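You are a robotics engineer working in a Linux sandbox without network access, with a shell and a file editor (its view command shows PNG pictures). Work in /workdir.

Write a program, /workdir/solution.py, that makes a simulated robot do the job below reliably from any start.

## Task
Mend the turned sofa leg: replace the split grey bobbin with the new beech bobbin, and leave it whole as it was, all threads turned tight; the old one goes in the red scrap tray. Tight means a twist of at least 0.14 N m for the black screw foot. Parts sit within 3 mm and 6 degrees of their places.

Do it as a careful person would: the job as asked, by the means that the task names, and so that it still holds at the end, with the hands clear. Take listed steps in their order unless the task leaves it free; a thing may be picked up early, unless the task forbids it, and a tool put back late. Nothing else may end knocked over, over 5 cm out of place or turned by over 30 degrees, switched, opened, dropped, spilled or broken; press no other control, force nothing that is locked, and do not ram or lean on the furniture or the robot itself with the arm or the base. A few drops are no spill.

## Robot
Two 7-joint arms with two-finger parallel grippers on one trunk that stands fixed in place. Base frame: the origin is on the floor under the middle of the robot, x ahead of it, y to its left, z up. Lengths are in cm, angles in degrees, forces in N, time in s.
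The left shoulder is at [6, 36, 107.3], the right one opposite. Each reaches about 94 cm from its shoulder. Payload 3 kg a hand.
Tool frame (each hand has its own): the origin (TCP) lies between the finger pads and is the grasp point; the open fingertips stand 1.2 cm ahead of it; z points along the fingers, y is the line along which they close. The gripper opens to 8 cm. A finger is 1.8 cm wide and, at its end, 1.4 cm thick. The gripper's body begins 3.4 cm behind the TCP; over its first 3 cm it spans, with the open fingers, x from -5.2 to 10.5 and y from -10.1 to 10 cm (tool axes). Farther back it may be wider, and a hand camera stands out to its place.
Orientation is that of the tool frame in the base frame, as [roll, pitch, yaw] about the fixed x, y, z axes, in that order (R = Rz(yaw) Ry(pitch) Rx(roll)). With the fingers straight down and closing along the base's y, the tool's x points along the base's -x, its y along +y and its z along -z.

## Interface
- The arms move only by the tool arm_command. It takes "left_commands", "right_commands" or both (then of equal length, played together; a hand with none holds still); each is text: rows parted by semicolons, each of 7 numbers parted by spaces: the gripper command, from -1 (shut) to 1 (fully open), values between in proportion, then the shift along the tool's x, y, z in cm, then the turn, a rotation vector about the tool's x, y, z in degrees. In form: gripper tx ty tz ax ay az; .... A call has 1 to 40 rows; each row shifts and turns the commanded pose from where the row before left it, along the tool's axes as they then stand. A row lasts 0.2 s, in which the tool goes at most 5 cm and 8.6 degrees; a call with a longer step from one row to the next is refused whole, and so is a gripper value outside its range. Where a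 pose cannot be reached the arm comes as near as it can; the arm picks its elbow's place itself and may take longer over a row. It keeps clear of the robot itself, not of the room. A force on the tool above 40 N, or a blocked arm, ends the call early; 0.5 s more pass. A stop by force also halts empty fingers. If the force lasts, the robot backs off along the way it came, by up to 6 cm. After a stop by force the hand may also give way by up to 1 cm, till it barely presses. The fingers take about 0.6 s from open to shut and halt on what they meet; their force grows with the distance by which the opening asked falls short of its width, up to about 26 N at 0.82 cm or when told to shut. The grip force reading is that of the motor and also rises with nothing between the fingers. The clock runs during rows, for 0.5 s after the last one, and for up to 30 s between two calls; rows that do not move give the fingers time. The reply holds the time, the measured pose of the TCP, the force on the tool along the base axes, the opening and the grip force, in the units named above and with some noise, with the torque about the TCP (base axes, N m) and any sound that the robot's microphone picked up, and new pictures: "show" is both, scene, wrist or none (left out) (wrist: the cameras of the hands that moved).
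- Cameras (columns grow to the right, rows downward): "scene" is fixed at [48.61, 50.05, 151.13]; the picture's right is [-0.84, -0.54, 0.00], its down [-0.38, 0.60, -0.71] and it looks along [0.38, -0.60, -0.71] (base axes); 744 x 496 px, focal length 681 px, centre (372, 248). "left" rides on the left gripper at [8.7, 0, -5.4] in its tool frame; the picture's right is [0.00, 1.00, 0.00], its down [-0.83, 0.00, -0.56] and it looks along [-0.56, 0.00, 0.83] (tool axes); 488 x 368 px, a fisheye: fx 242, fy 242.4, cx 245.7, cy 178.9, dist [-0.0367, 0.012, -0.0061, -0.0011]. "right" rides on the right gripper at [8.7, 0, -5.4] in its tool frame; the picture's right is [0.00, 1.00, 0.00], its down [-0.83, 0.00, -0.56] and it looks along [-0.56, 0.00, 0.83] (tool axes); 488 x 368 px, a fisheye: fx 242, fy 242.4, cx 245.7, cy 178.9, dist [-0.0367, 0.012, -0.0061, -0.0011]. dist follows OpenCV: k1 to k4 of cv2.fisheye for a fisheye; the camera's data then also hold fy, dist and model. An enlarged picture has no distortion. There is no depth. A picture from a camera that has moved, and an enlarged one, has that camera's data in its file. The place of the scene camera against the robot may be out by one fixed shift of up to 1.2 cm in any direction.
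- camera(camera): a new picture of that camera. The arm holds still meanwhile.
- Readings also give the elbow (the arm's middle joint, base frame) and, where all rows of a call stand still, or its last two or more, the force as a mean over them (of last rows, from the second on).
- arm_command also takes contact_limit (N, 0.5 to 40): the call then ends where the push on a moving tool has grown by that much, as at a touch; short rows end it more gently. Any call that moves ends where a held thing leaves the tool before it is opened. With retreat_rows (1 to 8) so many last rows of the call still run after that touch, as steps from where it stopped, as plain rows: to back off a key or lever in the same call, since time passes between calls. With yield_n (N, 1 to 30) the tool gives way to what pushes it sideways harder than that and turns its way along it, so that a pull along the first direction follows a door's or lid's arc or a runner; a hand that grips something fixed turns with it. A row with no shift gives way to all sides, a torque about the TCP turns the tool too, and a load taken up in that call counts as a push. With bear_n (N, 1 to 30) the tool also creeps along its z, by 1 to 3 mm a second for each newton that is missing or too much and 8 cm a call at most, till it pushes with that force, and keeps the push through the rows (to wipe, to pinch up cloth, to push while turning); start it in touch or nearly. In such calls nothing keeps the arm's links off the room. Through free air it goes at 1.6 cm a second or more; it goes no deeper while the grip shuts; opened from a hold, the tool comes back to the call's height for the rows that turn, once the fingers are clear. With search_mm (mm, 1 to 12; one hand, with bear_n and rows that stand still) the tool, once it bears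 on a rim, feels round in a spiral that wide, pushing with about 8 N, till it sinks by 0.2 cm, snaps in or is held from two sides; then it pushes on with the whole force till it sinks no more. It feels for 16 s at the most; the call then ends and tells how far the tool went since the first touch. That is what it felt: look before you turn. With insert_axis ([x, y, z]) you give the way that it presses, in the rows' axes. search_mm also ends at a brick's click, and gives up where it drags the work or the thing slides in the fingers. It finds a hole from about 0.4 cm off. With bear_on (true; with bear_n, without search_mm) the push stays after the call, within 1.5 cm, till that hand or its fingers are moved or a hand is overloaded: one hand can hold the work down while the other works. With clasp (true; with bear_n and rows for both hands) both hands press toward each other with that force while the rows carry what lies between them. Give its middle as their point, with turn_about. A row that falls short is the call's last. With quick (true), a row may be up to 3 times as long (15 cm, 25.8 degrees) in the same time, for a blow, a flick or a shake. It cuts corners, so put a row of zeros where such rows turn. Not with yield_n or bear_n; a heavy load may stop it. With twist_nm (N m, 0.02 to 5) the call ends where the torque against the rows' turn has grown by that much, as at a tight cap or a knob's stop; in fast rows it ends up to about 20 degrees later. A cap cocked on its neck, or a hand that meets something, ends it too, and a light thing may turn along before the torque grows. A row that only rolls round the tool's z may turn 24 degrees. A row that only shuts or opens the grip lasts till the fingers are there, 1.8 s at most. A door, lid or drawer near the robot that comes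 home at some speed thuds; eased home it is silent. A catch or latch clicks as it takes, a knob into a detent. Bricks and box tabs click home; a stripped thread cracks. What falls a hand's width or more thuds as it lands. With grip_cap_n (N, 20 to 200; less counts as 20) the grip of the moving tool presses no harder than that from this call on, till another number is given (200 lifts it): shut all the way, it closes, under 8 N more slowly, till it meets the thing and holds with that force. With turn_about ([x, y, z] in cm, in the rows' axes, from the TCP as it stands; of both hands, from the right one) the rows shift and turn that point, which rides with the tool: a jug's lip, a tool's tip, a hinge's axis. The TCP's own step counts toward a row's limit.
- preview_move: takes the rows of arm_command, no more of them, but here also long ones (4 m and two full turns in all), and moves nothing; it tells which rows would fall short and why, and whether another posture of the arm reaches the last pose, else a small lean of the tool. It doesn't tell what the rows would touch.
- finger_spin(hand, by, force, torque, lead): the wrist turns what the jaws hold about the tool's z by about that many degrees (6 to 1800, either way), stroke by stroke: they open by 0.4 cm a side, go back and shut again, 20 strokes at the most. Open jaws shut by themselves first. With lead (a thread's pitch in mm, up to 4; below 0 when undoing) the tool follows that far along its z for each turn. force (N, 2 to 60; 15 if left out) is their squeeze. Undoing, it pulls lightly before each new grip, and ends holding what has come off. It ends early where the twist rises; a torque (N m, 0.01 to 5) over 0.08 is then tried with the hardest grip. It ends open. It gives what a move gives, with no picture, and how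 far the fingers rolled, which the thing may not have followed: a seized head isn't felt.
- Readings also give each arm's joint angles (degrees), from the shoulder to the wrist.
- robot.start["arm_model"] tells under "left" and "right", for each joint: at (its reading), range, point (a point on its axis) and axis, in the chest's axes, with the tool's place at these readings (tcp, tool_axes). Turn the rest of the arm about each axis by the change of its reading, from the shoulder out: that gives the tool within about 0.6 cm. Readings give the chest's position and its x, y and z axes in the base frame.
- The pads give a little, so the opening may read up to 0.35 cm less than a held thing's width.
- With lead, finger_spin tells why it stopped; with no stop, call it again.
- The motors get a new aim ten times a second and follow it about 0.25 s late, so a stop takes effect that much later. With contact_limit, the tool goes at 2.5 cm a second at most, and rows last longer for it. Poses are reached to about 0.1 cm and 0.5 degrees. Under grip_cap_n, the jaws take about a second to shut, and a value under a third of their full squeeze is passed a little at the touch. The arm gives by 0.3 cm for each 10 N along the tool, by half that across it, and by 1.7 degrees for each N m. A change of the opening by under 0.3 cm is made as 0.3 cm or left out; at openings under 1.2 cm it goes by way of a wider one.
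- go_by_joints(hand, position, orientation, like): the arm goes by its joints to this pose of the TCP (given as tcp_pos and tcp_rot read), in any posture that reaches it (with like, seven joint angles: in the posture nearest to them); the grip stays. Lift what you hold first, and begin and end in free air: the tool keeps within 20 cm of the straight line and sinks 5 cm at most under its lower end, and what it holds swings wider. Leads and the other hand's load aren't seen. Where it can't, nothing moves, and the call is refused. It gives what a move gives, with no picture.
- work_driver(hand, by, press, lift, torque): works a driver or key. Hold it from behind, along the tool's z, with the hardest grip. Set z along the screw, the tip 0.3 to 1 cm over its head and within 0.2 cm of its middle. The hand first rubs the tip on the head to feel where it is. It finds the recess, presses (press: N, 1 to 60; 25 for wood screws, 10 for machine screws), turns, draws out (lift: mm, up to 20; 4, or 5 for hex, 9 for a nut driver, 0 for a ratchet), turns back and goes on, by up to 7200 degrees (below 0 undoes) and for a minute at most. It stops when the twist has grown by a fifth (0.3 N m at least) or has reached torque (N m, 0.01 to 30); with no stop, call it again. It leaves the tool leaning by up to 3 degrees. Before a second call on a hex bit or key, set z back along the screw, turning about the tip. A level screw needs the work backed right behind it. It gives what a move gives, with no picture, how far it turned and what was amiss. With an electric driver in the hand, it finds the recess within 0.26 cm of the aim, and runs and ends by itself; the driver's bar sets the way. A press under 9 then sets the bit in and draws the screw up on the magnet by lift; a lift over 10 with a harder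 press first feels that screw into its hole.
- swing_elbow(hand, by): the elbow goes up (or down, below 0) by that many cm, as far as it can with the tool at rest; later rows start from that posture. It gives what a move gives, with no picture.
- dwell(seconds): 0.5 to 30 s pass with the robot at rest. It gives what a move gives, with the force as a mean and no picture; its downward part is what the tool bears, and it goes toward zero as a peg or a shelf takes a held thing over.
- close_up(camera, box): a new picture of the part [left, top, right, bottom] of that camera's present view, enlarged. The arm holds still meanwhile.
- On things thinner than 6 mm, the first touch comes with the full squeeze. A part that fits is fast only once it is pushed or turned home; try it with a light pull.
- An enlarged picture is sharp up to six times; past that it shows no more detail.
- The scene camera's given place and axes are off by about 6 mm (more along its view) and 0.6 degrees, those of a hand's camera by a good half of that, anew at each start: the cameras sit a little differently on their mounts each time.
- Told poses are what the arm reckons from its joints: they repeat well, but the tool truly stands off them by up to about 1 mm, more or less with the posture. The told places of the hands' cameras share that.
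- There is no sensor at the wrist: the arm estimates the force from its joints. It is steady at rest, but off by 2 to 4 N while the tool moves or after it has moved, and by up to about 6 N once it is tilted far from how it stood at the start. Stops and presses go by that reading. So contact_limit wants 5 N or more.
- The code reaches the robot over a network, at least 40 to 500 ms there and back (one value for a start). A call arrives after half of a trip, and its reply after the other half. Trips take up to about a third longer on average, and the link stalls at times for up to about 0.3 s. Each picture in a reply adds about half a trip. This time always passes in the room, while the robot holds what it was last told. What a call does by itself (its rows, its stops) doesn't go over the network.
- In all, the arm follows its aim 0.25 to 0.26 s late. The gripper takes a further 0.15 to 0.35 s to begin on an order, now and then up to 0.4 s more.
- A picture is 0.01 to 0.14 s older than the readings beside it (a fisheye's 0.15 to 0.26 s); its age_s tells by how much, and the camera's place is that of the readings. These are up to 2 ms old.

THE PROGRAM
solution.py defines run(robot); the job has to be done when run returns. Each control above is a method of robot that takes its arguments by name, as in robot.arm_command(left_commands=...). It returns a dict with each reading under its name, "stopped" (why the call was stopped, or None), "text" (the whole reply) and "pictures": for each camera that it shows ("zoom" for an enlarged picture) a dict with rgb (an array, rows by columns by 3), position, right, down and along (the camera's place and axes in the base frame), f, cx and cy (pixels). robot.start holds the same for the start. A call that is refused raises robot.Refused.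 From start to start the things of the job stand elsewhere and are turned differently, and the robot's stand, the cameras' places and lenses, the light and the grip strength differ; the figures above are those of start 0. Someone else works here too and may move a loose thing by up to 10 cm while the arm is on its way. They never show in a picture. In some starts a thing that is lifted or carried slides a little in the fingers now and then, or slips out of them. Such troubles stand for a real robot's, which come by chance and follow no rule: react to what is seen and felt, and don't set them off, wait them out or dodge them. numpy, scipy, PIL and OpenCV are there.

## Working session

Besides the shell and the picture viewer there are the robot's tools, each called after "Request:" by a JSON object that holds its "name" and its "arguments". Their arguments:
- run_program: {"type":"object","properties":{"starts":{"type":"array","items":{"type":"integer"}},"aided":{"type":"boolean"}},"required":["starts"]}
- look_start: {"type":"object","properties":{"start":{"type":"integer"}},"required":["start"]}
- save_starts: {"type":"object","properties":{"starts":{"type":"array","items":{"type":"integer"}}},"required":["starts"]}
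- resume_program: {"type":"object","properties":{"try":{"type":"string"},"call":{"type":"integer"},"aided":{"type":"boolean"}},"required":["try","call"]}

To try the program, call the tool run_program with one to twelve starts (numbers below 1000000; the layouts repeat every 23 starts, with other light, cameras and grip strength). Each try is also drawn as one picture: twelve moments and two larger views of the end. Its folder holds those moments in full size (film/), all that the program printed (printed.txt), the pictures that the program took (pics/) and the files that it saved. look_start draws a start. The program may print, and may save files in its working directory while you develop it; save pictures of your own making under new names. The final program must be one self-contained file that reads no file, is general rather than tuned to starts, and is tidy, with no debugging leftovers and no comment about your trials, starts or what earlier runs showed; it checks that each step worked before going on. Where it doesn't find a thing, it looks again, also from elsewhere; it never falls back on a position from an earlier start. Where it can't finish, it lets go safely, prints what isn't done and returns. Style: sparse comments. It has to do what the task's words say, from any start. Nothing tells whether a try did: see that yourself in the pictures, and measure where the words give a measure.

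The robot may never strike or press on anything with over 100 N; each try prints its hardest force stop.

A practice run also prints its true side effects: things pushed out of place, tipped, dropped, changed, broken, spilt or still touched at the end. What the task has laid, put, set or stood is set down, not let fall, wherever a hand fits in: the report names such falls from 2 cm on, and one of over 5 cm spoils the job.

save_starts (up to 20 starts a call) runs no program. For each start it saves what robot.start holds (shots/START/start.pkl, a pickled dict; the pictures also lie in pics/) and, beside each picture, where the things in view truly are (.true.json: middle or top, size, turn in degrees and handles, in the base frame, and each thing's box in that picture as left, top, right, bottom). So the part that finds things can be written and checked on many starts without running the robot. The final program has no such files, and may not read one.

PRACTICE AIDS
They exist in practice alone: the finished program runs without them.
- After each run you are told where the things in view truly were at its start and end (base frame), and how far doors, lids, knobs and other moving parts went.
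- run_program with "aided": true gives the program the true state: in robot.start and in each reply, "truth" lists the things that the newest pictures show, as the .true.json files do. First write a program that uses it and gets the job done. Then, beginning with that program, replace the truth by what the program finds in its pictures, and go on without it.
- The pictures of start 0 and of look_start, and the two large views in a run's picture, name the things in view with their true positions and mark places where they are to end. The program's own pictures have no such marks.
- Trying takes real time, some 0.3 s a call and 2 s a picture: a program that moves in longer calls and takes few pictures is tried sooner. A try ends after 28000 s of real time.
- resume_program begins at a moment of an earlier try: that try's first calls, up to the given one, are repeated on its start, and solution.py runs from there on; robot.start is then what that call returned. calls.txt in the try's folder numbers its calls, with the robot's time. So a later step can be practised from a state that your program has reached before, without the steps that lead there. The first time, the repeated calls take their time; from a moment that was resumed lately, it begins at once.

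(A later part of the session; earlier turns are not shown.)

```bash
cd /workdir; cat src/d_*.py src/e_*.py
```

```text
# ---------------------------------------------------------------- the hand and what it must keep clear of

FINGER_BOXES = np.array([[-0.9, 0.9, 0, 1.45, -0.6, 1.2], [-1.0, 1.0, 0.3, 2.1, -1.4, -0.6],
                         [-1.05, 1.05, 0.3, 2.65, -3.4, -1.4]]).reshape(-1, 3, 2)
BODY_BOXES = np.array([[-1.95, 1.95, -10.2, 10.2, -10.5, -3.4], [-2.5, 2.5, -8, 8, -10.5, -6],
                       [-3.15, 3.15, -4, 4, -11, -8.5], [-2.6, 2.6, -10.5, 10.5, -15, -10],
                       [-5.2, -2, -2, 2, -8.4, -4.5], [-4.4, 4.4, -3, 3, -25, -10.8], [-3, 3, -4.4, 4.4, -25, -10.8],
                       [7.7, 11.5, -1.3, 1.3, -8.5, -5], [2, 8, -0.6, 0.6, -10.2, -7.6]]).reshape(-1, 3, 2)


def box_skins(boxes, spacing):
    skins = []
    for box in boxes:
        points = grid(*(np.linspace(a, b, int((b - a) / spacing) + 2) for a, b in box))
        skins.append(points[np.isclose(points[..., None], box).any((1, 2))])
    return np.vstack(skins)


FINGER_SKIN, BODY_SKIN = box_skins(FINGER_BOXES, 0.7), box_skins(BODY_BOXES, 1.0)


def finger_boxes(opening):
    one = FINGER_BOXES + np.array([0, opening / 2, 0])[:, None]
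    return np.vstack([one, np.sort(one * np.array([1, -1, 1])[:, None])])


@dataclass(eq=False)
class Pose:
    """The camera's side of the hand faces the azimuth; the fingers lean that way by tilt, and sideways by roll."""
    tcp: np.ndarray
    az: float
    tilt: float = 0.0
    roll: float = 0.0

    @cached_property
    def axes(self):
        ahead = heading(self.az)
        left = np.cross(UP, ahead)
        return turn(ahead, self.roll) @ turn(left, -self.tilt) @ np.c_[ahead, -left, -UP]

    def moved(self, shift):
        return replace(self, tcp=self.tcp + shift)

    def toward(self, other, part):
        mine, theirs = (np.r_[p.tcp, p.az, p.tilt, p.roll] for p in (self, other))
        mix = mine + part * (theirs - mine)
        return Pose(mix[:3], *mix[3:])

    def steps_to(self, other, stride):
        swing = np.linalg.norm([other.az - self.az, other.tilt - self.tilt]) + abs(other.roll - self.roll)
        count = int(np.ceil(max(np.linalg.norm(other.tcp - self.tcp) / stride, swing / 8, 1e-6)))
        return [self.toward(other, (k + 1) / count) for k in range(count)]

    def fingers(self, opening):
        one = FINGER_SKIN + [0, opening / 2, 0]
        return self.tcp + np.vstack([one, one * [1, -1, 1]]) @ self.axes.T

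    def body(self):
        return self.tcp + BODY_SKIN @ self.axes.T

    def hand(self, opening):
        return np.vstack([self.fingers(opening), self.body()])


def block(centre, top, half=(0, 0), yaw=0.0, radius=0.0):
    return [centre[0], centre[1], np.radians(yaw), half[0], half[1], radius, top]


def part_block(part, centre, axis):
    flat = abs(axis[2]) > 0.95
    radius = part.radius if flat else np.linalg.norm(part.profile, axis=1).max()
    return block(centre, centre[2] + part.rest_height(-axis), radius=radius)


def gaps(points, blocks):
    """Level distance from each point to each block."""
    dx, dy = points[:, :1] - blocks[:, 0], points[:, 1:2] - blocks[:, 1]
    cos, sin = np.cos(blocks[:, 2]), np.sin(blocks[:, 2])
    u, v = abs(dx * cos + dy * sin) - blocks[:, 3], abs(dy * cos - dx * sin) - blocks[:, 4]
    return np.hypot(np.maximum(u, 0), np.maximum(v, 0)) + np.minimum(np.maximum(u, v), 0) - blocks[:, 5]


def clearance(points, blocks):
    points = points[points[:, 2] < blocks[:, 6].max() + 3]
    return float(np.maximum(gaps(points, blocks), points[:, 2:] - blocks[:, 6]).min(initial=3))


def lift_needed(points, blocks, margin):
    tops = np.where(gaps(points, blocks) < margin, blocks[:, 6], TABLE).max(1, initial=TRAY_RIM)
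    return float((tops + margin - points[:, 2]).max())


class Bench:
    """What is known of the table. Its edges, the leaflet and the sample book lie fixed about the bolted leg."""

    def __init__(self, parts):
        self.parts = parts
        self.leg, self.tray, self.tray_yaw = None, None, 0.0

    def inside(self, points):
        """How far points lie inside the free table top."""
        x, y = np.moveaxis((points - self.leg)[..., :2], -1, 0)
        return np.min([x + 24.5, 12.5 - x, y + 22, 24.5 - y], 0)

    def floor(self, point):
        if self.tray is not None and abs((point - self.tray) @ turn(UP, self.tray_yaw))[:2].max() < TRAY_HALF:
            return TRAY_FLOOR
        aside = abs(point - self.leg)[:2]
        return STACK_BASE if (aside < PLINTH_HALF).all() else PLATE_TOP if (aside < PLATE_HALF).all() else TABLE

    def stack_up(self, parts):
        height = STACK_BASE
        for part in parts:
            part.centre = at_height(self.leg, height + part.height / 2 + 0.1 * (not part.bored))
            height += part.height

    def stack_top(self):
        return STACK_BASE + sum(p.height for p in self.parts if p.where == "leg")

    def seat(self, part):
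        """Where the middle of a part comes to rest when it is let down onto the rod."""
        return at_height(self.leg, (self.stack_top() if part.bored else ROD_TOP - 0.15) + part.height / 2)

    def blocks(self, without=()):
        leg = self.leg
        rows = [block(leg, PLATE_TOP + 0.3, PLATE_HALF), block(leg, STACK_BASE, PLINTH_HALF),
                block(leg, ROD_TOP, radius=ROD_RADIUS),
                block(leg + [0, 44.5, 0], 75.0, (25, 20)), block(leg + [0, 53, 0], 79.0, (25, 20))]
        rows += [block(leg + [32 + 1.07 * k, 0, 0], TABLE + 1.5 * (k + 1), (20, 70)) for k in range(9)]
        rows.append(block(leg + [41.7, 0, 0], 90, (20, 70)))
        if self.tray is not None:
            rows += [block(self.tray + (TRAY_HALF - 0.15) * heading(yaw), TRAY_RIM, (0.15, TRAY_HALF), yaw)
                     for yaw in self.tray_yaw + np.arange(0, 360, 90)]
        rows += [part_block(p, p.centre, p.axis) for p in self.parts
                 if p.where in ("leg", "table", "tray") and p.centre is not None and p not in without]
        return np.array(rows)

    def leg_boxes(self):
        """The rod and what is on it, as boxes that block the view."""
        sizes = [(ROD_RADIUS, STACK_BASE, ROD_TOP)] + [
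            (p.radius, p.centre[2] - p.height / 2, p.centre[2] + p.height / 2) for p in self.parts if p.where == "leg"]
        return np.array([[[-r, r], [-r, r], [low, high]] for r, low, high in sizes])


# ---------------------------------------------------------------- finding things

STANCES = np.array([turn(heading(yaw), lean) @ UP for lean, span, count in
                    ((0, 360, 1), (22, 360, 6), (45, 360, 10), (68, 360, 15), (90, 180, 9))
                    for yaw in np.arange(count) * span / count])
MAIN_STANCES = [UP, *(heading(yaw) for yaw in range(0, 180, 30))]
LOOSELY = (0.3, 0.3, 0.3, 8, 8, 8)


def plan_view(view, centre, radius, height, cell=0.2):
    """The picture laid onto a level plane: the cells' places, their colours, and which are in sight."""
    ticks = np.arange(-radius, radius, cell)
    places = (at_height(centre, height) + grid(ticks, ticks)).reshape(len(ticks), -1, 3)
    pixels = view.project(places)
    return places, view.sample(cv2.blur(view.rgb, (3, 3)), pixels), view.sees(pixels)


def table_colour(view):
    rgb = view.rgb[::4, ::4][view.open[::4, ::4] > 0] + 1
    warmth, redness = np.log(rgb[:, 0] / rgb[:, 2]), np.log(rgb[:, 0] / rgb[:, 1])
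    wood = (warmth > 0.2) & (warmth < 1.1) & (redness < 0.55) & (rgb[:, 1] > 30)
    return np.median(rgb[wood] if wood.sum() > 50 else rgb, 0)


def blobs(places, mask, bridge):
    """The patches of a mask on a plan view, largest first: centre, yaw of the short side, sides, area."""
    cell = places[1, 0, 0] - places[0, 0, 0]
    mask = cv2.morphologyEx(mask.astype(np.uint8), cv2.MORPH_OPEN, np.ones((3, 3)))
    count, labels = cv2.connectedComponents(cv2.dilate(mask, np.ones((bridge, bridge))))
    found = []
    for label in range(1, count):
        points = places[(labels == label) & (mask > 0)]
        centre, sides, yaw = cv2.minAreaRect(points[:, :2].astype(np.float32))
        found.append((np.r_[centre, 0], yaw + 90 * (sides[0] > sides[1]), sorted(sides), len(points) * cell ** 2))
    return sorted(found, key=lambda blob: -blob[3])


def square_edges(half_x, half_y, count):
    corners = np.array([[1, 1, 0], [-1, 1, 0], [-1, -1, 0], [1, -1, 0]]) * [half_x, half_y, 0]
    after = np.roll(corners, -1, 0)
    return segments(np.stack([corners + 0.1 * (after - corners), after - 0.1 * (after - corners)], 1), count)


def best_shift(view, edges, place, axes, shifts):
    scores = edge_scores(view, *edges(view, place, axes), shifts)[0]
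    return scores.max(), place + shifts[scores.argmax()]


def level_shifts(view, place, radius, pixels=1.3):
    ticks = np.arange(-radius, radius, pixels / view.pixels_per_cm(place))
    return grid(ticks, ticks)


def fit_oblong(view, edges, centre, yaw, radius):
    shifts = level_shifts(view, centre, radius)
    tries = [(*best_shift(view, edges, centre, turn(UP, a), shifts), a) for a in yaw + np.arange(-9, 10, 3)]
    _, centre, yaw = max(tries, key=lambda t: t[0])
    centre, axes, share = fit_edges([view], edges, centre, turn(UP, yaw), [0.5, 0.5, 0.05, 0, 0, 3])
    return centre, np.degrees(np.arctan2(axes[1, 0], axes[0, 0])), share


def find_plate(view, centre, radius):
    """The middle of the blue base plate, whose two ends show beside the leg, or None."""
    places, rgb, seen = plan_view(view, centre, radius, PLATE_TOP)
    tint = (rgb + 1) / table_colour(view)
    blue = cv2.blur((seen & (tint[..., 2] > 2.0 * tint[..., 0])).astype(np.float32), (15, 33))
    both = np.minimum(np.roll(blue, 21, 1), np.roll(blue, -21, 1)) * (np.hypot(places[..., 0], places[..., 1]) < 87)
    guess = places.reshape(-1, 3)[both.argmax()]
    middle, _, share = fit_oblong(view, rigid(*square_edges(*PLATE_HALF, 16)), guess, 0.0, 2.0)
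    return at_height(middle, 0) if both.max() > 0.2 and share > 0.45 else None


def find_tray(view, bench, centre, radius):
    """The red tray: its middle and yaw, or None."""
    places, rgb, seen = plan_view(view, centre, radius, TRAY_RIM - 0.5)
    tint = (rgb + 1) / table_colour(view)
    red = seen & (tint[..., 0] > 1.7 * tint[..., 1]) & (bench.inside(places) > -2)
    for middle, yaw, sides, area in blobs(places, red, 5)[:1]:
        if area > 35 and sides[1] > 8.5:
            edges = rigid(*map(np.vstack, zip(*(square_edges(h, h, 16) for h in (TRAY_HALF, TRAY_HALF - 0.3)))))
            middle, yaw, share = fit_oblong(view, edges, at_height(middle, TRAY_RIM), yaw, 2.5)
            inner = abs((places - middle) @ turn(UP, yaw))[..., :2].max(-1) < TRAY_HALF + 1.3
            if share > 0.35 and (red & inner).sum() > 0.85 * red.sum():
                return at_height(middle, 0), yaw
    return None


def colour_mismatch(view, part, place, axes):
    """How unlike the part's colour the picture is inside its outline; 1 is as far as light and shade take it."""
    rim = part.silhouette(view, place, axes, 24)[0]
    pixels = view.project(np.vstack([place + k * (rim - place) for k in (0.6, 0.72, 0.84)]))
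    seen = view.sees(pixels)
    if seen.mean() < 0.4:
        return np.inf
    off = np.log((np.median(view.sample(view.rgb, pixels[seen]), 0) + 1) / table_colour(view) / part.colour)
    return float(np.hypot(np.linalg.norm(off - off.mean()) / 0.3, off.mean() / 0.6)) / part.gloss


@dataclass
class Sighting:
    centre: np.ndarray
    axis: np.ndarray
    share: float
    mismatch: float

    @property
    def merit(self):
        return self.share - 0.15 * self.mismatch


def judge(views, part, place, axis, spread, ranges=(5, 3, 2, 2)):
    place, axes, share = fit_edges(views, part.edges, place, axes_along(axis), spread, ranges)
    return Sighting(place, axes[:, 2], share, min(colour_mismatch(view, part, place, axes) for view in views))


def convincing(sightings, share=0.6):
    good = [s for s in sightings if s.share > share and s.mismatch < 1]
    return max(good, key=lambda s: s.merit, default=None)


def sight_near(view, part, centre, radius, spread=(0.3, 0.3, 0.1, 1, 1, 3)):
    """The part within a small radius of where it is thought to be, and turned as thought, or None."""
    place = best_shift(view, part.edges, centre, axes_along(part.axis), level_shifts(view, centre, radius))[1]
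    return convincing([judge([view], part, place, part.axis, spread)])


def sight_anywhere(view, part, bench, centre, radius, stances):
    """What looks most like the part on the table within the radius, or None."""
    busy = sum(np.linalg.norm(s, axis=-1) ** 2 for s in view.slopes) > 0.025 ** 2
    window = int(2.3 * part.radius * view.pixels_per_cm(at_height(centre, TABLE)))
    busy = cv2.boxFilter(busy * view.open, -1, (window, window), normalize=False) / window
    others = np.array([part_block(p, p.centre, p.axis) for p in bench.parts if p is not part
                       and p.where in ("table", "tray") and p.centre is not None] + [block(bench.leg, 0, radius=1)])
    ticks, starts = np.arange(-radius + 3, radius, 6.0), []
    for tile in at_height(centre, TABLE + 1) + grid(ticks, ticks):
        shifts = level_shifts(view, tile, 3, 1.8)
        shifts = shifts[(view.sample(busy, view.project(tile + shifts)) > 3) & (bench.inside(tile + shifts) > -3)
                        & (gaps(tile + shifts, others).min(1) > -0.5)]
        for axis in stances if len(shifts) else ():
            place = at_height(tile, TABLE + part.rest_height(axis))
            points, tangents = part.edges(view, place, axes_along(axis))
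            scores = edge_scores(view, points[::2], tangents[::2], shifts)[0]
            starts.append((scores.max(), place + shifts[scores.argmax()], axis))
    starts.sort(key=lambda s: -s[0])
    return convincing([judge([view], part, place, axis, LOOSELY) for _, place, axis in starts[:50]], 0.55)


def shows_hole(view, part, centre, end):
    """Whether the face at that end of the part has a dark hole in its middle."""
    hole, face = (np.median(view.sample(view.rgb, view.project(centre + ring[0] @ axes_along(end).T)))
                  for ring in (circle(0.2, part.height / 2 - 0.1, 16), circle(0.85, part.height / 2, 16)))
    return hole < 0.75 * face


def sight_closely(views, part, centre, floor):
    """The part about a point, whichever way it lies, from close pictures of it, or None."""
    shifts, starts = level_shifts(views[0], centre, 1.3, 2.0), []
    for axis in STANCES if part.reversible else np.vstack([STANCES, -STANCES]):
        place = at_height(centre, floor + part.rest_height(axis))
        scores, places = zip(*(best_shift(view, part.edges, place, axes_along(axis), shifts) for view in views))
        starts.append((sum(scores) + 0.1 * (abs(axis[2]) == 1), places[0], axis))
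    starts.sort(key=lambda s: -s[0])
    seen = convincing([judge(views, part, place, axis, LOOSELY, (8, 5, 3, 2, 2)) for _, place, axis in starts[:12]])
    if seen and not part.bored:
        view, end = max(product(views, (seen.axis, -seen.axis)), key=lambda o: unit(o[0].eye - seen.centre) @ o[1])
        seen.axis = -end if shows_hole(view, part, seen.centre, end) else end
    return seen


def sight_in_hand(view, part, offset, axis):
    """The held part, allowing that it has slid or swung between the pads, or None."""
    place, tool = view.tcp + view.tool @ offset, view.tool
    shifts = grid(np.arange(-1, 1.01, 0.04), [0], np.arange(-1, 1.01, 0.08)) @ np.c_[
        view.axes[1], tool[:, 1], view.axes[2]].T
    starts = []
    for swing in range(-24, 25, 4):
        leaning = turn(tool[:, 1], swing) @ tool @ axis
        starts.append((*best_shift(view, part.edges, place, axes_along(leaning), shifts), leaning))
    starts.sort(key=lambda s: -s[0])
    found = [judge([view], part, place, leaning, [0.3, 0.3, 0.3, 3, 3, 3]) for _, place, leaning in starts[:4]]
    return max((s for s in found if s.share > 0.55), key=lambda s: s.share, default=None)
```

```bash
cd /workdir; cat src/f_*.py src/g_*.py
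```

```text
# ---------------------------------------------------------------- one arm

class Arm:
    REACH, WRIST_BACK, WRIST_ASIDE, UPPER_ARM, FOREARM = 71.9, 20.7, 8.8, 32.66, 39.28

    def __init__(self, robot, side):
        self.robot, self.side, self.sign = robot, side, 1 if side == "left" else -1
        self.shoulder = np.array([6.0, 36.0 * self.sign, 107.3])
        self.lens = robot.start["pictures"][side]
        self.mount, self.calibrated = NOMINAL_MOUNT, False
        self.held, self.offset, self.held_axis, self.ready = None, None, None, False
        self.read(robot.start)
        self.opening = min(self.width, 8.0)
        self.adopt_reading()
        self.home = Pose(np.array([44.0, 38.0 * self.sign, 106.0]), 0.0)

    def read(self, reply):
        def reading(name):
            return np.array(reply[f"{self.side}_{name}"], float)

        self.tcp, self.width, self.joints = reading("tcp_pos"), float(reading("grip_width")), reading("joint angles")
        self.axes = Rotation.from_euler("xyz", reading("tcp_rot"), degrees=True).as_matrix()
        self.stopped = reply.get("stopped")

    def adopt_reading(self):
        """Takes the measured pose as the commanded one."""
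        x, y, z = self.axes.T
        az = np.degrees(np.arctan2(*np.cross(y, z)[1::-1]))
        middle = self.outward(self.tcp) + self.sign * (180 + self.joints[6])
        az += 360 * round((middle - az) / 360)
        self.pose = Pose(self.tcp, az, np.degrees(np.arcsin(z @ heading(az))), -np.degrees(np.arcsin(y[2])))
        self.aim = (self.tcp, self.axes)

    def outward(self, point):
        return float(np.degrees(np.arctan2(*(point - self.shoulder)[1::-1])))

    def slack(self, pose):
        """How far a pose is from the limits of the arm's stretch, wrist bend and wrist roll, in cm or the like."""
        axes = pose.axes
        v = (pose.tcp - self.shoulder) @ axes - [0, 0, self.WRIST_BACK]
        aside = np.hypot(v[0], v[1]) - self.WRIST_ASIDE
        span = np.hypot(aside, v[2])
        cosine = (span ** 2 + self.FOREARM ** 2 - self.UPPER_ARM ** 2) / (2 * span * self.FOREARM)
        bend = np.degrees(np.arctan2(aside, v[2]) - np.arccos(min(cosine, 1))) - 12.1
        roll = self.sign * np.degrees(np.arctan2(v[1], v[0]))
        roll += 360 * round((self.sign * (pose.az - self.outward(pose.tcp)) - roll) / 360)
        return min(self.REACH - span, (bend + 33) / 4, (roll + 29) / 6, (299 - roll) / 6)

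    def send(self, rows, **options):
        for first in range(0, len(rows), 40):
            text = "; ".join(" ".join(f"{v:.4f}" for v in row) for row in rows[first:first + 40])
            self.read(self.robot.arm_command(**{f"{self.side}_commands": text}, **options))
            if self.stopped:
                self.adopt_reading()
                break
        stopped = self.stopped
        if self.held and stopped and "left the tool" in stopped:
            self.jaws(0)
        if self.held and self.width < 0.5:
            part, self.held = self.held, None
            part.where, part.centre = "lost", self.tcp
            raise Trouble(f"the {part.name} slipped out of the fingers")
        return not stopped

    def row(self, shift=(0, 0, 0), spin=(0, 0, 0)):
        return [np.clip(self.opening / 4 - 1, -1, 1), *shift, *spin]

    def rows_through(self, poses, stride):
        rows = []
        for goal in poses:
            for pose in self.pose.steps_to(goal, stride):
                (tcp, axes), new_axes = self.aim, pose.axes
                spin = Rotation.from_matrix(axes.T @ new_axes).as_rotvec(degrees=True)
                count = int(np.linalg.norm(spin) / 8.5) + 1
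                for k in range(count):
                    turned = axes @ turn(spin, k / count)
                    rows.append(self.row((pose.tcp - tcp) @ turned / count, spin / count))
                self.aim = (pose.tcp, new_axes)
            self.pose = goal
        return rows

    def go(self, *poses, stride=3.0, rest=0, **options):
        """Moves through the poses; False if the move was stopped."""
        return self.send(self.rows_through(poses, stride) + [self.row()] * rest, **options)

    def must_go(self, *poses, **options):
        if not self.go(*poses, **options) or np.linalg.norm(self.tcp - poses[-1].tcp) > 1.0:
            self.adopt_reading()
            raise Trouble(f"the {self.side} arm did not get where it should")

    def settle(self, pose, tolerance=0.05):
        """Brings the measured place onto the pose; later moves keep that correction."""
        for _ in range(4):
            if np.linalg.norm((pose.tcp - self.tcp) * [1, 1, 0.5]) < tolerance:
                break
            self.aim = (self.tcp, self.aim[1])
            self.must_go(pose, rest=1)
        self.pose, self.aim = replace(self.pose, tcp=pose.tcp), (pose.tcp, self.aim[1])

    def straighten(self):
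        """Goes home by the joints, into the usual posture."""
        angles = Rotation.from_matrix(self.home.axes).as_euler("xyz", degrees=True)
        self.read(self.robot.go_by_joints(hand=self.side, position=self.home.tcp.tolist(), orientation=angles.tolist(),
                                          like=[0, -20, 0, 140, 0, 60, -180]))
        self.adopt_reading()

    def lower(self, height, stride=0.5, limit=6):
        """Goes straight down until a touch; returns how far above the height it stopped."""
        for _ in range(3):
            before = self.tcp[2]
            if self.go(self.pose.moved((height - self.tcp[2]) * UP), stride=stride, contact_limit=limit):
                return 0.0
            if before - self.tcp[2] < 0.25 or self.tcp[2] - height < 0.3:
                break
            self.go(self.pose.moved(0.1 * UP), rest=1)
        return max(self.tcp[2] - height, 0.0)

    def feel_in(self):
        """Presses straight down, feeling round for a way in, until the held part sinks no more."""
        self.send([self.row()] * 2, bear_n=8, search_mm=6, insert_axis=(-UP @ self.axes).tolist())
        self.adopt_reading()

    def jaw_row(self, opening):
        self.opening = opening
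        return [self.row()]

    def jaws(self, opening):
        self.send(self.jaw_row(opening))

    def take(self, part, grip, ready=True):
        self.held, self.ready, part.where = part, ready, "hand"
        self.offset, self.held_axis = (part.centre - grip.tcp) @ grip.axes, part.axis @ grip.axes

    def release(self, opening):
        part, self.held = self.held, None
        part.where, part.centre, part.axis = "lost", self.tcp + self.axes @ self.offset, self.axes @ self.held_axis
        self.jaws(opening)

    def spin(self, **options):
        self.read(self.robot.finger_spin(hand=self.side, **options))
        self.opening = self.width
        self.adopt_reading()

    def twist_rows(self, degrees):
        """Rows that turn an upright hand anticlockwise as seen from above."""
        count = int(abs(degrees) / 23.9) + 1
        self.pose = replace(self.pose, az=self.pose.az + degrees)
        self.aim = (self.aim[0], self.aim[1] @ turn(UP, -degrees))
        return [self.row(spin=(0, 0, -degrees / count))] * count

    def load_points(self, pose):
        if not self.held:
            return np.zeros((0, 3))
        skin = np.vstack([self.held.skin[::3], self.held.skin[::5] * [0.3, 0.3, 1]])
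        return pose.tcp + (self.offset + skin @ axes_along(self.held_axis).T) @ pose.axes.T

    def look(self, centre, radius, hide_hand=True):
        """An enlarged picture of a ball of space."""
        local = (centre - self.tcp - self.axes @ self.mount[0]) @ (self.mount[1] @ self.axes.T).T
        aside = np.hypot(*local[:2]) + 1e-9
        middle = [self.lens["cx"], self.lens["cy"]] + self.lens["f"] * np.arctan2(aside, local[2]) * local[:2] / aside
        half = self.lens["f"] * np.arctan2(radius, np.linalg.norm(local))
        size = np.array(self.lens["rgb"].shape[1::-1])
        middle = np.clip(middle, 20, size - 20)
        box = np.r_[np.maximum(middle - half, 0), np.minimum(middle + half, size)].round().astype(int).tolist()
        view = View(self.robot.close_up(camera=self.side, box=box)["pictures"]["zoom"], self.tcp, self.mount)
        if hide_hand:
            view.hide(np.vstack([finger_boxes(self.width), BODY_BOXES[:1]]), view.tcp, view.tool)
        return view


# ---------------------------------------------------------------- choosing poses

RING_TILT, LEAST_TILT, MOST_TILT = 40.0, -24.0, 50.0
TIP_GAP, ENOUGH_ROOM, LEAST_ROOM = 0.2, 1.2, 0.3
SAFE_LEAN = 35.0


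def opening_for(part):
    return 2 * part.radius + 1.3


def grip_pose(part, centre, axis, az, tilt, roll=0.0, back=0.0, rise=0.0):
    """The open hand about a resting part, its fingertips no lower than what the part rests on."""
    pose = Pose(centre - (back + 0.1 * np.sign(tilt)) * heading(az), az, tilt, roll)
    across = pose.axes[:, 1]
    upward = UP - across[2] * across
    sunk = centre[2] - part.rest_height(axis) + TIP_GAP - pose.fingers(opening_for(part))[:, 2].min()
    return pose.moved((max(sunk, 0.2) + rise) * upward / upward[2])


def room_for(arm, pose, opening, blocks, least=-np.inf):
    """The smaller of the arm's slack and the hand's clearance; exact only down to the least that is of use."""
    room = min(ENOUGH_ROOM, arm.slack(pose), arm.slack(pose.moved(5 * UP)))
    if room >= least:
        room = min(room, clearance(pose.fingers(opening), blocks))
    if room >= least:
        body = pose.body()
        room = min(room, clearance(body, blocks), body[:, 2].min() - TABLE + 0.3)
    return room


def best_pose(options, opening, blocks, least=LEAST_ROOM):
    """Of (cost, arm, pose) options the one with most room for its cost, as (arm, pose), or None."""
    best, best_score = None, -np.inf
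    for cost, arm, pose in sorted(options, key=lambda option: option[0]):
        if ENOUGH_ROOM - cost <= best_score:
            break
        room = room_for(arm, pose, opening, blocks, max(least, best_score + cost))
        if room >= least and room - cost > best_score:
            best, best_score = (arm, pose), room - cost
    return best


def swings(arm, point, tilt):
    """Azimuths for the hand at a point, each with a cost."""
    span = range(-20, 290, 10) if abs(tilt) < 26 else range(-24, 67, 6)
    return [(0.004 * abs(swing), arm.outward(point) + arm.sign * swing) for swing in span]


def working_grips(arms, part, centre):
    """Grips from which a standing part can go straight onto the rod."""
    tilt = RING_TILT if part.bored else 0.0
    return [(cost + 0.4 * rank, arm, grip_pose(part, centre, UP, az, tilt))
            for rank, arm in enumerate(arms) for cost, az in swings(arm, centre, tilt)]


def standing_tilt(part, axis):
    """For a part's axis in the hand: the tilt of the hand that stands it up best, and the lean that is left."""
    tilts = np.arange(LEAST_TILT, MOST_TILT + 1)
    cosines = np.sin(np.radians(tilts)) * axis[0] - np.cos(np.radians(tilts)) * axis[2]
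    cosines = abs(cosines) if part.reversible else cosines
    return tilts[cosines.argmax()], np.degrees(np.arccos(min(cosines.max(), 1)))


def bite(part, pose):
    """How far inside the rims of both pads the part's widest points lie."""
    x, y, z = ((part.centre - pose.tcp + part.skin @ axes_along(part.axis).T) @ pose.axes).T
    inside = np.min([0.9 - abs(x), 1.2 - z, z + 0.6], 0)
    return min((inside - 6 * (side.max() - side)).max() for side in (y, -y))


def any_grip(arms, part, blocks):
    """A grip on a part that is hard to reach or does not stand, to set it down better: (arm, pose), or None."""
    def pose_of(arm, x):
        return grip_pose(part, part.centre, part.axis, arm.outward(part.centre) + arm.sign * x[0], *x[1:])

    def fault(x, arm):
        pose = pose_of(arm, x)
        if arm.slack(pose) < 0 or (abs(pose.tilt) > 26 and x[0] > 70):
            return 1000 + abs(pose.tilt) / 50 - min(arm.slack(pose), 0)
        axis, room = part.axis @ pose.axes, room_for(arm, pose, opening_for(part), blocks)
        skew = np.degrees(np.arcsin(min(abs(axis[1]), 1)))
        lean = standing_tilt(part, axis)[1]
        return (0.02 * min(skew, 25) + 0.015 * min(max(lean - 10, 0), 130) + 1.5 * (lean > SAFE_LEAN) + 0.001 * x[0]
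                - 2 * min(bite(part, pose), 0.6) - room + 100 * max(LEAST_ROOM + 0.05 - room, 0))

    bounds = [(-26, 70), (0, 45)] if part.stands() else [(-26, 296), (LEAST_TILT, MOST_TILT)]
    bounds += [(-14, 14), (-0.3, 0.9), (0, 0.5)]
    found = [(differential_evolution(fault, bounds, (arm,), popsize=12, maxiter=60, tol=0, polish=False), arm)
             for arm in arms]
    return best_pose([(result.fun, arm, pose_of(arm, result.x)) for result, arm in found if result.fun < 1000],
                     opening_for(part), blocks)


def set_down_poses(arm, spot, tilts):
    """Poses that rest the held part on a spot; the first tilt is liked best."""
    options = []
    for tilt in tilts:
        level = Pose(spot, 0.0, tilt)
        under_part = arm.held.rest_height(level.axes @ arm.held_axis) - (level.axes @ arm.offset)[2]
        height = spot[2] + max(under_part, spot[2] + TIP_GAP - level.fingers(0)[:, 2].min())
        for cost, az in swings(arm, spot, tilt):
            pose = Pose(spot, az, tilt)
            pose = replace(pose, tcp=at_height(spot - pose.axes @ arm.offset, height))
            options.append((cost + 0.08 * abs(tilt - tilts[0]), arm, pose))
    return options


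def free_spots(bench, part):
    """Places on the table for a part, best first: near the leg, but well off other things and the table's edges."""
    spots = bench.leg + grid(np.arange(-22, 11, 1.5), np.arange(-19, 23, 1.5), [TABLE])
    blocks = bench.blocks(without=[part])
    if bench.tray is not None:
        blocks = np.vstack([blocks, block(bench.tray, TRAY_RIM, (TRAY_HALF, TRAY_HALF), bench.tray_yaw)])
    gap, inside = gaps(spots, blocks).min(1) - part.radius, bench.inside(spots) - part.radius
    cost = 0.1 * np.linalg.norm((spots - bench.leg)[:, :2], axis=1) + np.maximum(4 - gap, 0) + np.maximum(6 - inside, 0)
    return [spots[k] for k in np.argsort(cost) if gap[k] > 1.2 and inside[k] > 2]


def route(arm, goal):
    """Poses from where the hand is to the goal; wide turns are made on the spot, with the hand upright."""
    start = arm.pose
    near = at_height(arm.shoulder + 66 * heading(arm.outward(goal.tcp)), max(start.tcp[2], goal.tcp[2]))
    ways = [[Pose(place, start.az), Pose(place, goal.az)] for place in (start.tcp, goal.tcp, near)]
    if abs(goal.az - start.az) < 70 or max(abs(start.tilt), abs(goal.tilt)) < 5:
        ways.insert(0, [])
    routes = [[start] + [p for a, b in zip([start, *way], [*way, goal]) for p in a.steps_to(b, 2.5)] for way in ways]
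    enough = min(LEAST_ROOM, arm.slack(start), arm.slack(goal)) - 0.2
    return max(routes, key=lambda poses: min(enough, *map(arm.slack, poses)))


def viewpoint(arm, target, eyes):
    """A pose that has the target in view from the first of the eyes that the arm can reach."""
    def worth(option):
        rank, pose = option
        aside = angle_between(pose.axes @ arm.mount[1][2], target - pose.tcp - pose.axes @ arm.mount[0])
        return 3 * min(arm.slack(pose), 1.5) - 0.1 * max(aside - 15, 0) - 0.3 * rank

    poses = [(rank + swing / 40 + abs(tilt - 34) / 50, Pose(eye, arm.outward(eye) + arm.sign * swing, tilt))
             for rank, eye in enumerate(eyes) for swing in (0, 30, 60) for tilt in (34, 42, 50, 25, 15, 0)]
    return max(((rank, p.moved(-p.axes @ arm.mount[0])) for rank, p in poses), key=worth)[1]


def slant_eyes(target, bearings):
    return [target + 13 * heading(bearing) + 15 * UP for bearing in bearings]
```

```bash
cd /workdir; cat src/h_*.py
```

```text
# ---------------------------------------------------------------- the job

STROKE, THREAD_PITCH, TIGHT_TORQUE = 290.0, 0.125, 0.3
HOVER, STAND_OFF = 4.2, 3.3


class Job:
    def __init__(self, robot):
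        self.robot = robot
        self.right, self.left = Arm(robot, "right"), Arm(robot, "left")
        self.arm = self.right
        self.new, self.stack = leg_parts()
        self.old, self.foot = self.stack[0], self.stack[-1]
        self.bench = Bench([self.new, *self.stack])
        self.strokes = 0

    def steps(self):
        return [("find the leg, the tray and the new bobbin", self.survey),
                *((f"take off the {p.name}", partial(self.bring, p, "table")) for p in self.stack[:0:-1]),
                ("put the split bobbin into the tray", partial(self.bring, self.old, "tray")),
                *((f"put on the {p.name}", partial(self.bring, p, "leg")) for p in [self.new, *self.stack[1:]]),
                ("turn the foot tight", self.tighten)]

    def bring(self, part, goal):
        for _ in range(12):
            if part.where == goal:
                return
            self.advance(part, goal)
        raise Trouble(f"the {part.name} is not yet where it belongs")

    def advance(self, part, goal):
        if part.where == "lost":
            self.search(part)
        elif part.where == "leg" and part.bored:
            self.lift_off(part)
        elif part.where == "leg":
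            self.unscrew()
        elif part.where != "hand":
            self.pick_up(part)
        elif goal == "tray":
            self.scrap(part)
        elif goal == "table" or not self.arm.ready:
            self.park(part)
        elif part.bored:
            self.thread(part)
        else:
            self.screw_on()

    # moving about and looking

    def travel(self, goal, rest=0):
        """Goes over all that is in the way, to the goal or to a safe height above it."""
        arm, blocks = self.arm, self.bench.blocks()
        if abs(arm.joints[4]) > 80:
            arm.go(replace(arm.pose, tcp=at_height(arm.tcp, 102)))
            arm.straighten()
        arm.aim = (arm.tcp, arm.axes)
        poses = route(arm, goal)
        width = arm.width if arm.held else max(arm.width, arm.opening)
        heights = np.array([p.tcp[2] + max(lift_needed(np.vstack([p.hand(width), arm.load_points(p)]), blocks, 1.5), 0)
                            for p in poses])
        heights = np.max([heights, np.r_[heights[1:], 0], np.r_[0, heights[:-1]]], 0)
        heights = np.minimum(np.maximum.accumulate(heights), np.maximum.accumulate(heights[::-1])[::-1])
        path = [replace(p, tcp=at_height(p.tcp, z)) for p, z in zip(poses, heights)]
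        if heights[0] > arm.pose.tcp[2] + 1.5:
            arm.must_go(path[0])
        arm.must_go(*path, rest=rest)

    def go_to(self, goal, rest=0):
        self.travel(goal)
        self.arm.must_go(goal, rest=rest)

    def use(self, arm):
        if arm is not self.arm:
            self.travel(self.arm.home)
            self.arm = arm
        if not arm.calibrated:
            self.calibrate()

    def look(self, centre, radius):
        view = self.arm.look(centre, radius)
        view.hide(self.bench.leg_boxes(), self.bench.leg, np.eye(3))
        return view

    def aim_camera(self, eyes, target):
        if not self.arm.held:
            self.arm.opening = 8.0
        self.travel(viewpoint(self.arm, target, eyes), rest=2)

    def look_down(self, point, height, radius):
        target, outward = at_height(point, TABLE + 1), heading(self.arm.outward(point))
        self.aim_camera([at_height(point, height) + shift * outward for shift in (0, -3, 3, -6, 6, -10, 10, -15)], target)
        return self.look(target, radius)

    def leg_pose(self, part, centre):
        arm, bench = self.arm, self.bench
        blocks = bench.blocks(without=[p for p in bench.parts if p.where == "leg"])
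        beside = blocks[gaps(centre[None], blocks)[0] > 0]
        found = best_pose(working_grips([arm], part, centre), opening_for(part), beside)
        return found[1] if found else grip_pose(part, centre, UP, arm.outward(centre), RING_TILT)

    def calibrate(self):
        arm = self.arm
        for opening, tilt in ((3.5, 40), (3.0, 44), (4.0, 36), (3.5, 30)):
            arm.opening, arm.mount = opening, NOMINAL_MOUNT
            self.travel(Pose(at_height(self.bench.leg, 91.5), arm.outward(self.bench.leg), tilt), rest=2)
            mount, share = camera_mount(arm.look(arm.tcp, 4.2, hide_hand=False), arm.width)
            if share > 0.6:
                arm.mount, arm.calibrated = mount, True
                return
        raise Trouble(f"the {arm.side} camera does not show the fingers")

    def survey(self):
        bench, arm = self.bench, self.right
        self.left.must_go(self.left.home)
        arm.must_go(Pose(np.array([54.0, -18.0, 103.0]), 10.0))
        for spot in ([70, -3, TABLE], [70, -13, TABLE], [70, 8, TABLE], [76, -3, TABLE]):
            arm.must_go(viewpoint(arm, np.array(spot), [at_height(spot, 108) - [4, 0, 0]]), rest=2)
            view = arm.look(np.array(spot), 24)
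            bench.leg = find_plate(view, spot, 24)
            if bench.leg is not None:
                break
        else:
            raise Trouble("the leg is not in sight")
        bench.stack_up(self.stack)
        bench.tray, bench.tray_yaw = find_tray(view, bench, spot, 26) or (None, 0.0)
        self.use(arm)
        self.measure_leg()
        if bench.tray is None:
            self.locate_tray()
        seen = sight_anywhere(view, self.new, bench, spot, 24, [UP])
        if not (seen and self.examine(self.new, seen.centre)):
            self.search(self.new)

    def measure_leg(self):
        arm, bench, foot = self.arm, self.bench, self.foot
        for attempt in range(4):
            self.go_to(Pose(at_height(bench.leg, 88.5 + attempt), arm.outward(bench.leg) - 8 * attempt, RING_TILT), 2)
            seen = sight_near(arm.look(foot.centre, 4.5), foot, foot.centre, 2.2, (0.3, 0.3, 0.1, 0, 0, 0))
            if seen:
                bench.leg = at_height(seen.centre, 0)
                bench.stack_up(self.stack)
                if attempt:
                    return
        raise Trouble("the foot is not in sight on the leg")

    def sweep(self, first):
        """Places to look from, nearest first."""
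        spots = self.bench.leg + grid([-16, -6, 5], [-15, -5, 5, 15])
        return [first, *sorted(spots, key=lambda spot: apart(spot, first))]

    def locate_tray(self):
        bench = self.bench
        for spot in self.sweep(bench.leg if bench.tray is None else bench.tray):
            view = self.look_down(spot - 4 * heading(self.arm.outward(spot)), 102, 18)
            found = find_tray(view, bench, spot, 18)
            if found:
                bench.tray, bench.tray_yaw = found
                return view
        raise Trouble("the tray is not in sight")

    def search(self, part):
        """Looks for a part on the rod and all over the table."""
        bench = self.bench
        last = bench.leg if part.centre is None else part.centre
        if self.is_on_rod(part):
            part.where, part.centre, part.axis = "leg", bench.seat(part), UP
            return
        for spot in self.sweep(last):
            seen = sight_anywhere(self.look_down(spot, 102, 15), part, bench, spot, 15, MAIN_STANCES)
            if seen and self.examine(part, seen.centre):
                return
        raise Trouble(f"the {part.name} is nowhere to be seen")

    def is_on_rod(self, part):
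        seat = self.bench.seat(part)
        if self.bench.stack_top() + part.height > ROD_TOP + 1.5:
            return False
        self.aim_camera(slant_eyes(seat, self.arm.outward(seat) + np.array([180, 150, 210, 120, 240])), seat)
        seen = sight_near(self.arm.look(seat, 6), replace(part, axis=UP), seat, 0.3, (0.15, 0.15, 0.15, 0, 0, 0))
        return seen is not None and seen.mismatch < 0.7

    def examine(self, part, centre):
        """Looks closely how a part lies: from above and, unless that tells all, along its axis."""
        leg, floor = self.bench.leg, self.bench.floor(centre)
        views = [self.look_down(centre, 94, 7)]
        seen = sight_closely(views, part, centre, floor)
        if seen and not (part.reversible and abs(seen.axis[2]) > 0.97):
            level = np.degrees(np.arctan2(seen.axis[1], seen.axis[0]))
            bearings = level + np.array([0, 180, 25, 205, -25, 155, 90, 270])
            self.aim_camera(slant_eyes(centre, [b for b in bearings if apart(centre + 6 * heading(b), leg) > 5]), centre)
            seen = sight_closely([*views, self.look(centre, 7)], part, seen.centre, floor)
        return self.note(part, seen)

    def note(self, part, seen):
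        """Takes a sighting of a loose part as its place."""
        part.where = "lost"
        if seen:
            floor = self.bench.floor(seen.centre)
            axis = -seen.axis if part.reversible and seen.axis[2] < 0 else seen.axis
            part.axis = UP * np.sign(axis[2]) if abs(axis[2]) > 0.97 else axis
            part.centre = at_height(seen.centre, floor + part.rest_height(part.axis))
            part.where = "tray" if floor == TRAY_FLOOR else "table"
        return seen is not None

    def look_round(self):
        """Makes sure of all that is loose."""
        self.locate_tray()
        for part in self.bench.parts:
            if part.where == "table" and not self.examine(part, part.centre):
                self.search(part)

    # taking and leaving

    def grasp(self, part, pose, lift, ready=True):
        arm = self.arm
        if arm.lower(pose.tcp[2]) < 0.35:
            arm.settle(pose, 0.08)
            arm.jaws(0)
            if abs(arm.width - 2 * part.radius + 0.2) < 0.45 or (arm.width > 0.6 and not ready):
                arm.take(part, pose, ready)
                arm.must_go(pose.moved(lift * UP), stride=1.5)
                return
            arm.jaws(opening_for(part))
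        arm.must_go(pose.moved(HOVER * UP))
        raise Trouble(f"the fingers missed the {part.name}")

    def lift_off(self, part):
        arm = self.arm
        pose = self.leg_pose(part, part.centre).moved(0.4 * UP * (part.centre[2] < STACK_BASE + 2))
        arm.opening = opening_for(part)
        self.travel(pose)
        self.grasp(part, pose, ROD_TOP + 1.5 - (part.centre[2] - part.height / 2))

    def working_grip(self, part, centre, least=LEAST_ROOM):
        arms = [self.right, self.left] if part.bored else [self.right]
        return best_pose(working_grips(arms, part, centre), opening_for(part), self.bench.blocks(without=[part]), least)

    def pick_up(self, part):
        blocks = self.bench.blocks(without=[part])
        working = part.stands() and self.working_grip(part, part.centre)
        found = working or any_grip([self.right, self.left], part, blocks)
        if not found:
            raise Trouble(f"the {part.name} is out of reach")
        (arm, pose), before = found, part.centre
        self.use(arm)
        arm.opening = opening_for(part)
        self.go_to(pose.moved(HOVER * UP), rest=2)
        if self.note(part, sight_near(self.look(before, 5), part, before, 2.0)):
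            pose = pose.moved(part.centre - before)
            if apart(before, part.centre) < 1.0 and room_for(arm, pose, arm.opening, blocks) > LEAST_ROOM - 0.1:
                arm.must_go(pose.moved(HOVER * UP - UP))
                self.grasp(part, pose, HOVER, ready=bool(working))

    def reserved_space(self, part):
        """Where the hand has yet to go: to the leg, to the tray and to the other parts on the table."""
        bench = self.bench
        places = [(self.old, at_height(bench.leg, STACK_BASE + 1.25))]
        if self.old.where != "tray":
            places.append((self.old, at_height(bench.tray, TRAY_FLOOR + 1.25)))
        points = [grip_pose(p, c, UP, self.right.outward(c), RING_TILT).hand(opening_for(p)) for p, c in places]
        for other in bench.parts:
            found = other is not part and other.where == "table" and self.working_grip(other, other.centre)
            if found:
                points.append(found[1].hand(opening_for(other)))
        return np.vstack(points)

    def set_down(self, part, pose, opening, leeway):
        """Lowers the held part till it rests, lets go and rises."""
        arm = self.arm
        self.travel(pose)
        if arm.lower(pose.tcp[2]) < leeway:
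            arm.release(opening)
        arm.must_go(pose.moved(HOVER * UP), rest=2)
        if arm.held:
            raise Trouble(f"something is in the way of the {part.name}")

    def park(self, part):
        """Stands the held part where it is easy to take; if this grip can't, lays it where the next one can."""
        arm, bench = self.arm, self.bench
        tilt, lean = standing_tilt(part, arm.held_axis)
        if SAFE_LEAN < lean < 90:
            tilt = min(np.arange(LEAST_TILT, RING_TILT), key=lambda t: abs(Pose(UP, 0, t).axes[2] @ arm.held_axis))
        blocks, reserved, spots = bench.blocks(), self.reserved_space(part), free_spots(bench, part)
        roomy = (s for s in spots if clearance(reserved, np.array([part_block(part, s + UP, UP)])) > 1)
        for least, spot in chain(zip(repeat(0.9), roomy), zip(repeat(LEAST_ROOM), spots)):
            if lean > SAFE_LEAN:
                handy = apart(spot, arm.shoulder) < 69
            else:
                handy = self.working_grip(part, spot + part.height / 2 * UP, least)
            found = handy and best_pose(set_down_poses(arm, spot, [tilt]), opening_for(part), blocks, least)
            if found:
                plain = arm.ready
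                self.set_down(part, found[1], opening_for(part), 0.7 if plain else 1.5)
                if not (plain and self.note(part, sight_near(self.look(part.centre, 5), part, part.centre, 1.5))):
                    self.examine(part, part.centre)
                return
        raise Trouble(f"there is no room for the {part.name}")

    def scrap(self, part):
        arm, bench = self.arm, self.bench
        self.locate_tray()
        opening, middle = arm.width + 0.7, at_height(bench.tray, TRAY_FLOOR)
        tilts = standing_tilt(part, arm.held_axis)[0] - np.array([0, 5, 10, 20])
        options = [(cost + 0.1 * abs(shift).sum() + 2 * rise, arm, pose.moved(rise * UP))
                   for shift in grid([-0.8, 0, 0.8], [-0.8, 0, 0.8])
                   for cost, _, pose in set_down_poses(arm, middle + turn(UP, bench.tray_yaw) @ shift, tilts)
                   for rise in (0, 0.3, 0.6, 1.0)]
        found = best_pose(options, opening, bench.blocks(), 0.1)
        if found is None:
            arm.ready = False
            self.park(part)
            return
        self.set_down(part, found[1], opening, 1.2)
        self.locate_tray()
        self.examine(part, part.centre)

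    # the rod

    def over_rod(self, part, az, tilt, back, height):
        """The pose that holds the mouth of the part's bore at a height over the rod's tip."""
        arm = self.arm
        pose = Pose(at_height(self.bench.leg, ROD_TOP + height) - back * heading(az), az, tilt)
        return pose.moved(-pose.axes @ (arm.offset - part.height / 2 * arm.held_axis))

    def check_hold(self, part, most_lean):
        """Looks how the part sits in the fingers now."""
        arm = self.arm
        view = arm.look(arm.tcp + arm.axes @ arm.offset, 4)
        seen = sight_in_hand(view, part, arm.offset, arm.held_axis)
        if seen:
            arm.offset = (seen.centre - view.tcp) @ view.tool
            if angle_between(seen.axis, UP) > most_lean:
                arm.held_axis, arm.ready = seen.axis @ view.tool, False
        return arm.ready

    def thread(self, part):
        arm, bench = self.arm, self.bench
        seat = bench.seat(part)
        az = self.leg_pose(part, seat).az
        self.go_to(self.over_rod(part, az, RING_TILT, STAND_OFF, 0.9), rest=2)
        if not self.check_hold(part, 10):
            return
        above = self.over_rod(part, az, RING_TILT, 0, 0.5)
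        arm.must_go(above.moved(0.4 * UP), above, stride=2, rest=1)
        if arm.lower(above.tcp[2] - 1.5, stride=0.2) > 0.15:
            arm.feel_in()
        depth = max(seat[2] - (above.axes @ arm.offset)[2], seat[2] - part.height / 2 + 1.6)
        entered = arm.tcp[2] < above.tcp[2] - 1.2 and apart(arm.tcp, above.tcp) < 1.0
        if not entered or (arm.tcp[2] > depth + 0.4 and arm.lower(depth, limit=14) > 0.6):
            arm.ready = False
            arm.go(replace(arm.pose, tcp=at_height(arm.tcp, above.tcp[2] + 1)), stride=1)
            raise Trouble(f"the {part.name} did not go down the rod")
        arm.release(opening_for(part))
        part.where, part.centre, part.axis = "leg", seat, UP
        arm.must_go(replace(above, tcp=at_height(above.tcp, ROD_TOP + 3)))

    # the foot

    def foot_pose(self, swing):
        return grip_pose(self.foot, self.foot.centre, UP, self.right.outward(self.bench.leg) + 10 + swing, 0)

    def comes_free(self):
        """Pulls lightly; a foot that is on its thread stays down."""
        arm, start = self.arm, self.arm.pose
        before = arm.tcp[2]
        arm.go(start.moved(0.35 * UP), rest=2)
        rise = arm.tcp[2] - before
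        if rise < 0.18:
            arm.go(start)
        return rise >= 0.18

    def unscrew(self):
        arm, foot = self.right, self.foot
        self.use(arm)
        arm.opening = opening_for(foot)
        self.travel(self.foot_pose(-STROKE))
        if arm.lower(self.foot_pose(-STROKE).tcp[2]) > 0.35:
            raise Trouble("the fingers did not get round the foot")
        for _ in range(16):
            arm.settle(self.foot_pose(-STROKE), 0.08)
            arm.jaws(0)
            if abs(arm.width - 2 * foot.radius + 0.1) > 0.4:
                arm.jaws(opening_for(foot))
                raise Trouble("the fingers missed the foot")
            grip = arm.pose
            turned = arm.send(arm.twist_rows(STROKE))
            if turned and self.comes_free():
                break
            self.strokes += 1
            foot.centre = foot.centre + THREAD_PITCH * STROKE / 360 * UP
            arm.send(arm.jaw_row(opening_for(foot)) + arm.twist_rows(grip.az - arm.pose.az))
        else:
            raise Trouble("the foot does not come off")
        arm.take(foot, self.foot_pose(0))
        arm.must_go(arm.pose.moved(2 * UP), stride=1, rest=2)

    def screw_on(self):
        arm, foot = self.arm, self.foot
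        az = self.foot_pose(0).az
        self.go_to(self.over_rod(foot, az, 0, 0, 2.0), rest=2)
        if not self.check_hold(foot, 4.5):
            return
        above = self.over_rod(foot, az, 0, 0, 0.5)
        arm.must_go(above, rest=1)
        arm.settle(above, 0.04)
        arm.lower(above.tcp[2] - 1.2, stride=0.2, limit=5)
        arm.go(arm.pose.moved(-0.1 * UP))
        arm.send(arm.twist_rows(-STROKE))
        if self.comes_free():
            arm.must_go(arm.pose.moved(2 * UP), stride=1)
            arm.ready = False
            raise Trouble("the foot did not catch its thread")
        arm.release(opening_for(foot))
        foot.where, foot.centre, foot.axis = "leg", at_height(self.bench.leg, foot.centre[2]), UP

    def tighten(self):
        arm, foot = self.arm, self.foot
        while self.strokes > 1:
            self.strokes -= 1
            arm.send(arm.jaw_row(opening_for(foot)) + arm.twist_rows(self.foot_pose(0).az - arm.pose.az))
            arm.settle(self.foot_pose(0), 0.08)
            arm.send(arm.jaw_row(2 * foot.radius - 0.45) + arm.twist_rows(-STROKE))
            foot.centre = foot.centre - THREAD_PITCH * STROKE / 360 * UP
        arm.send(arm.jaw_row(opening_for(foot)) + arm.twist_rows(self.foot_pose(-60).az - arm.pose.az))
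        arm.settle(self.foot_pose(-60), 0.08)
        for _ in range(5):
            arm.spin(by=720, lead=10 * THREAD_PITCH, force=20, torque=TIGHT_TORQUE)
            if arm.stopped and "twist" in arm.stopped:
                return
        raise Trouble("the foot does not get tight")

    def finish(self):
        """Puts down what is held and takes the hand away."""
        with suppress(Trouble, self.robot.Refused):
            if self.arm.held:
                self.park(self.arm.held)
        with suppress(Trouble, self.robot.Refused):
            if self.bench.leg is not None:
                self.travel(self.arm.home)


def run(robot):
    job = Job(robot)
    steps = job.steps()
    troubles = 0
    while steps and troubles < 6:
        try:
            steps[0][1]()
            steps.pop(0)
            troubles = 0
        except (Trouble, robot.Refused) as trouble:
            print(f"While trying to {steps[0][0]}: {trouble}")
            troubles += 1
    job.finish()
    print("Not done: " + "; ".join(name for name, _ in steps) if steps else "The leg is mended.")
```

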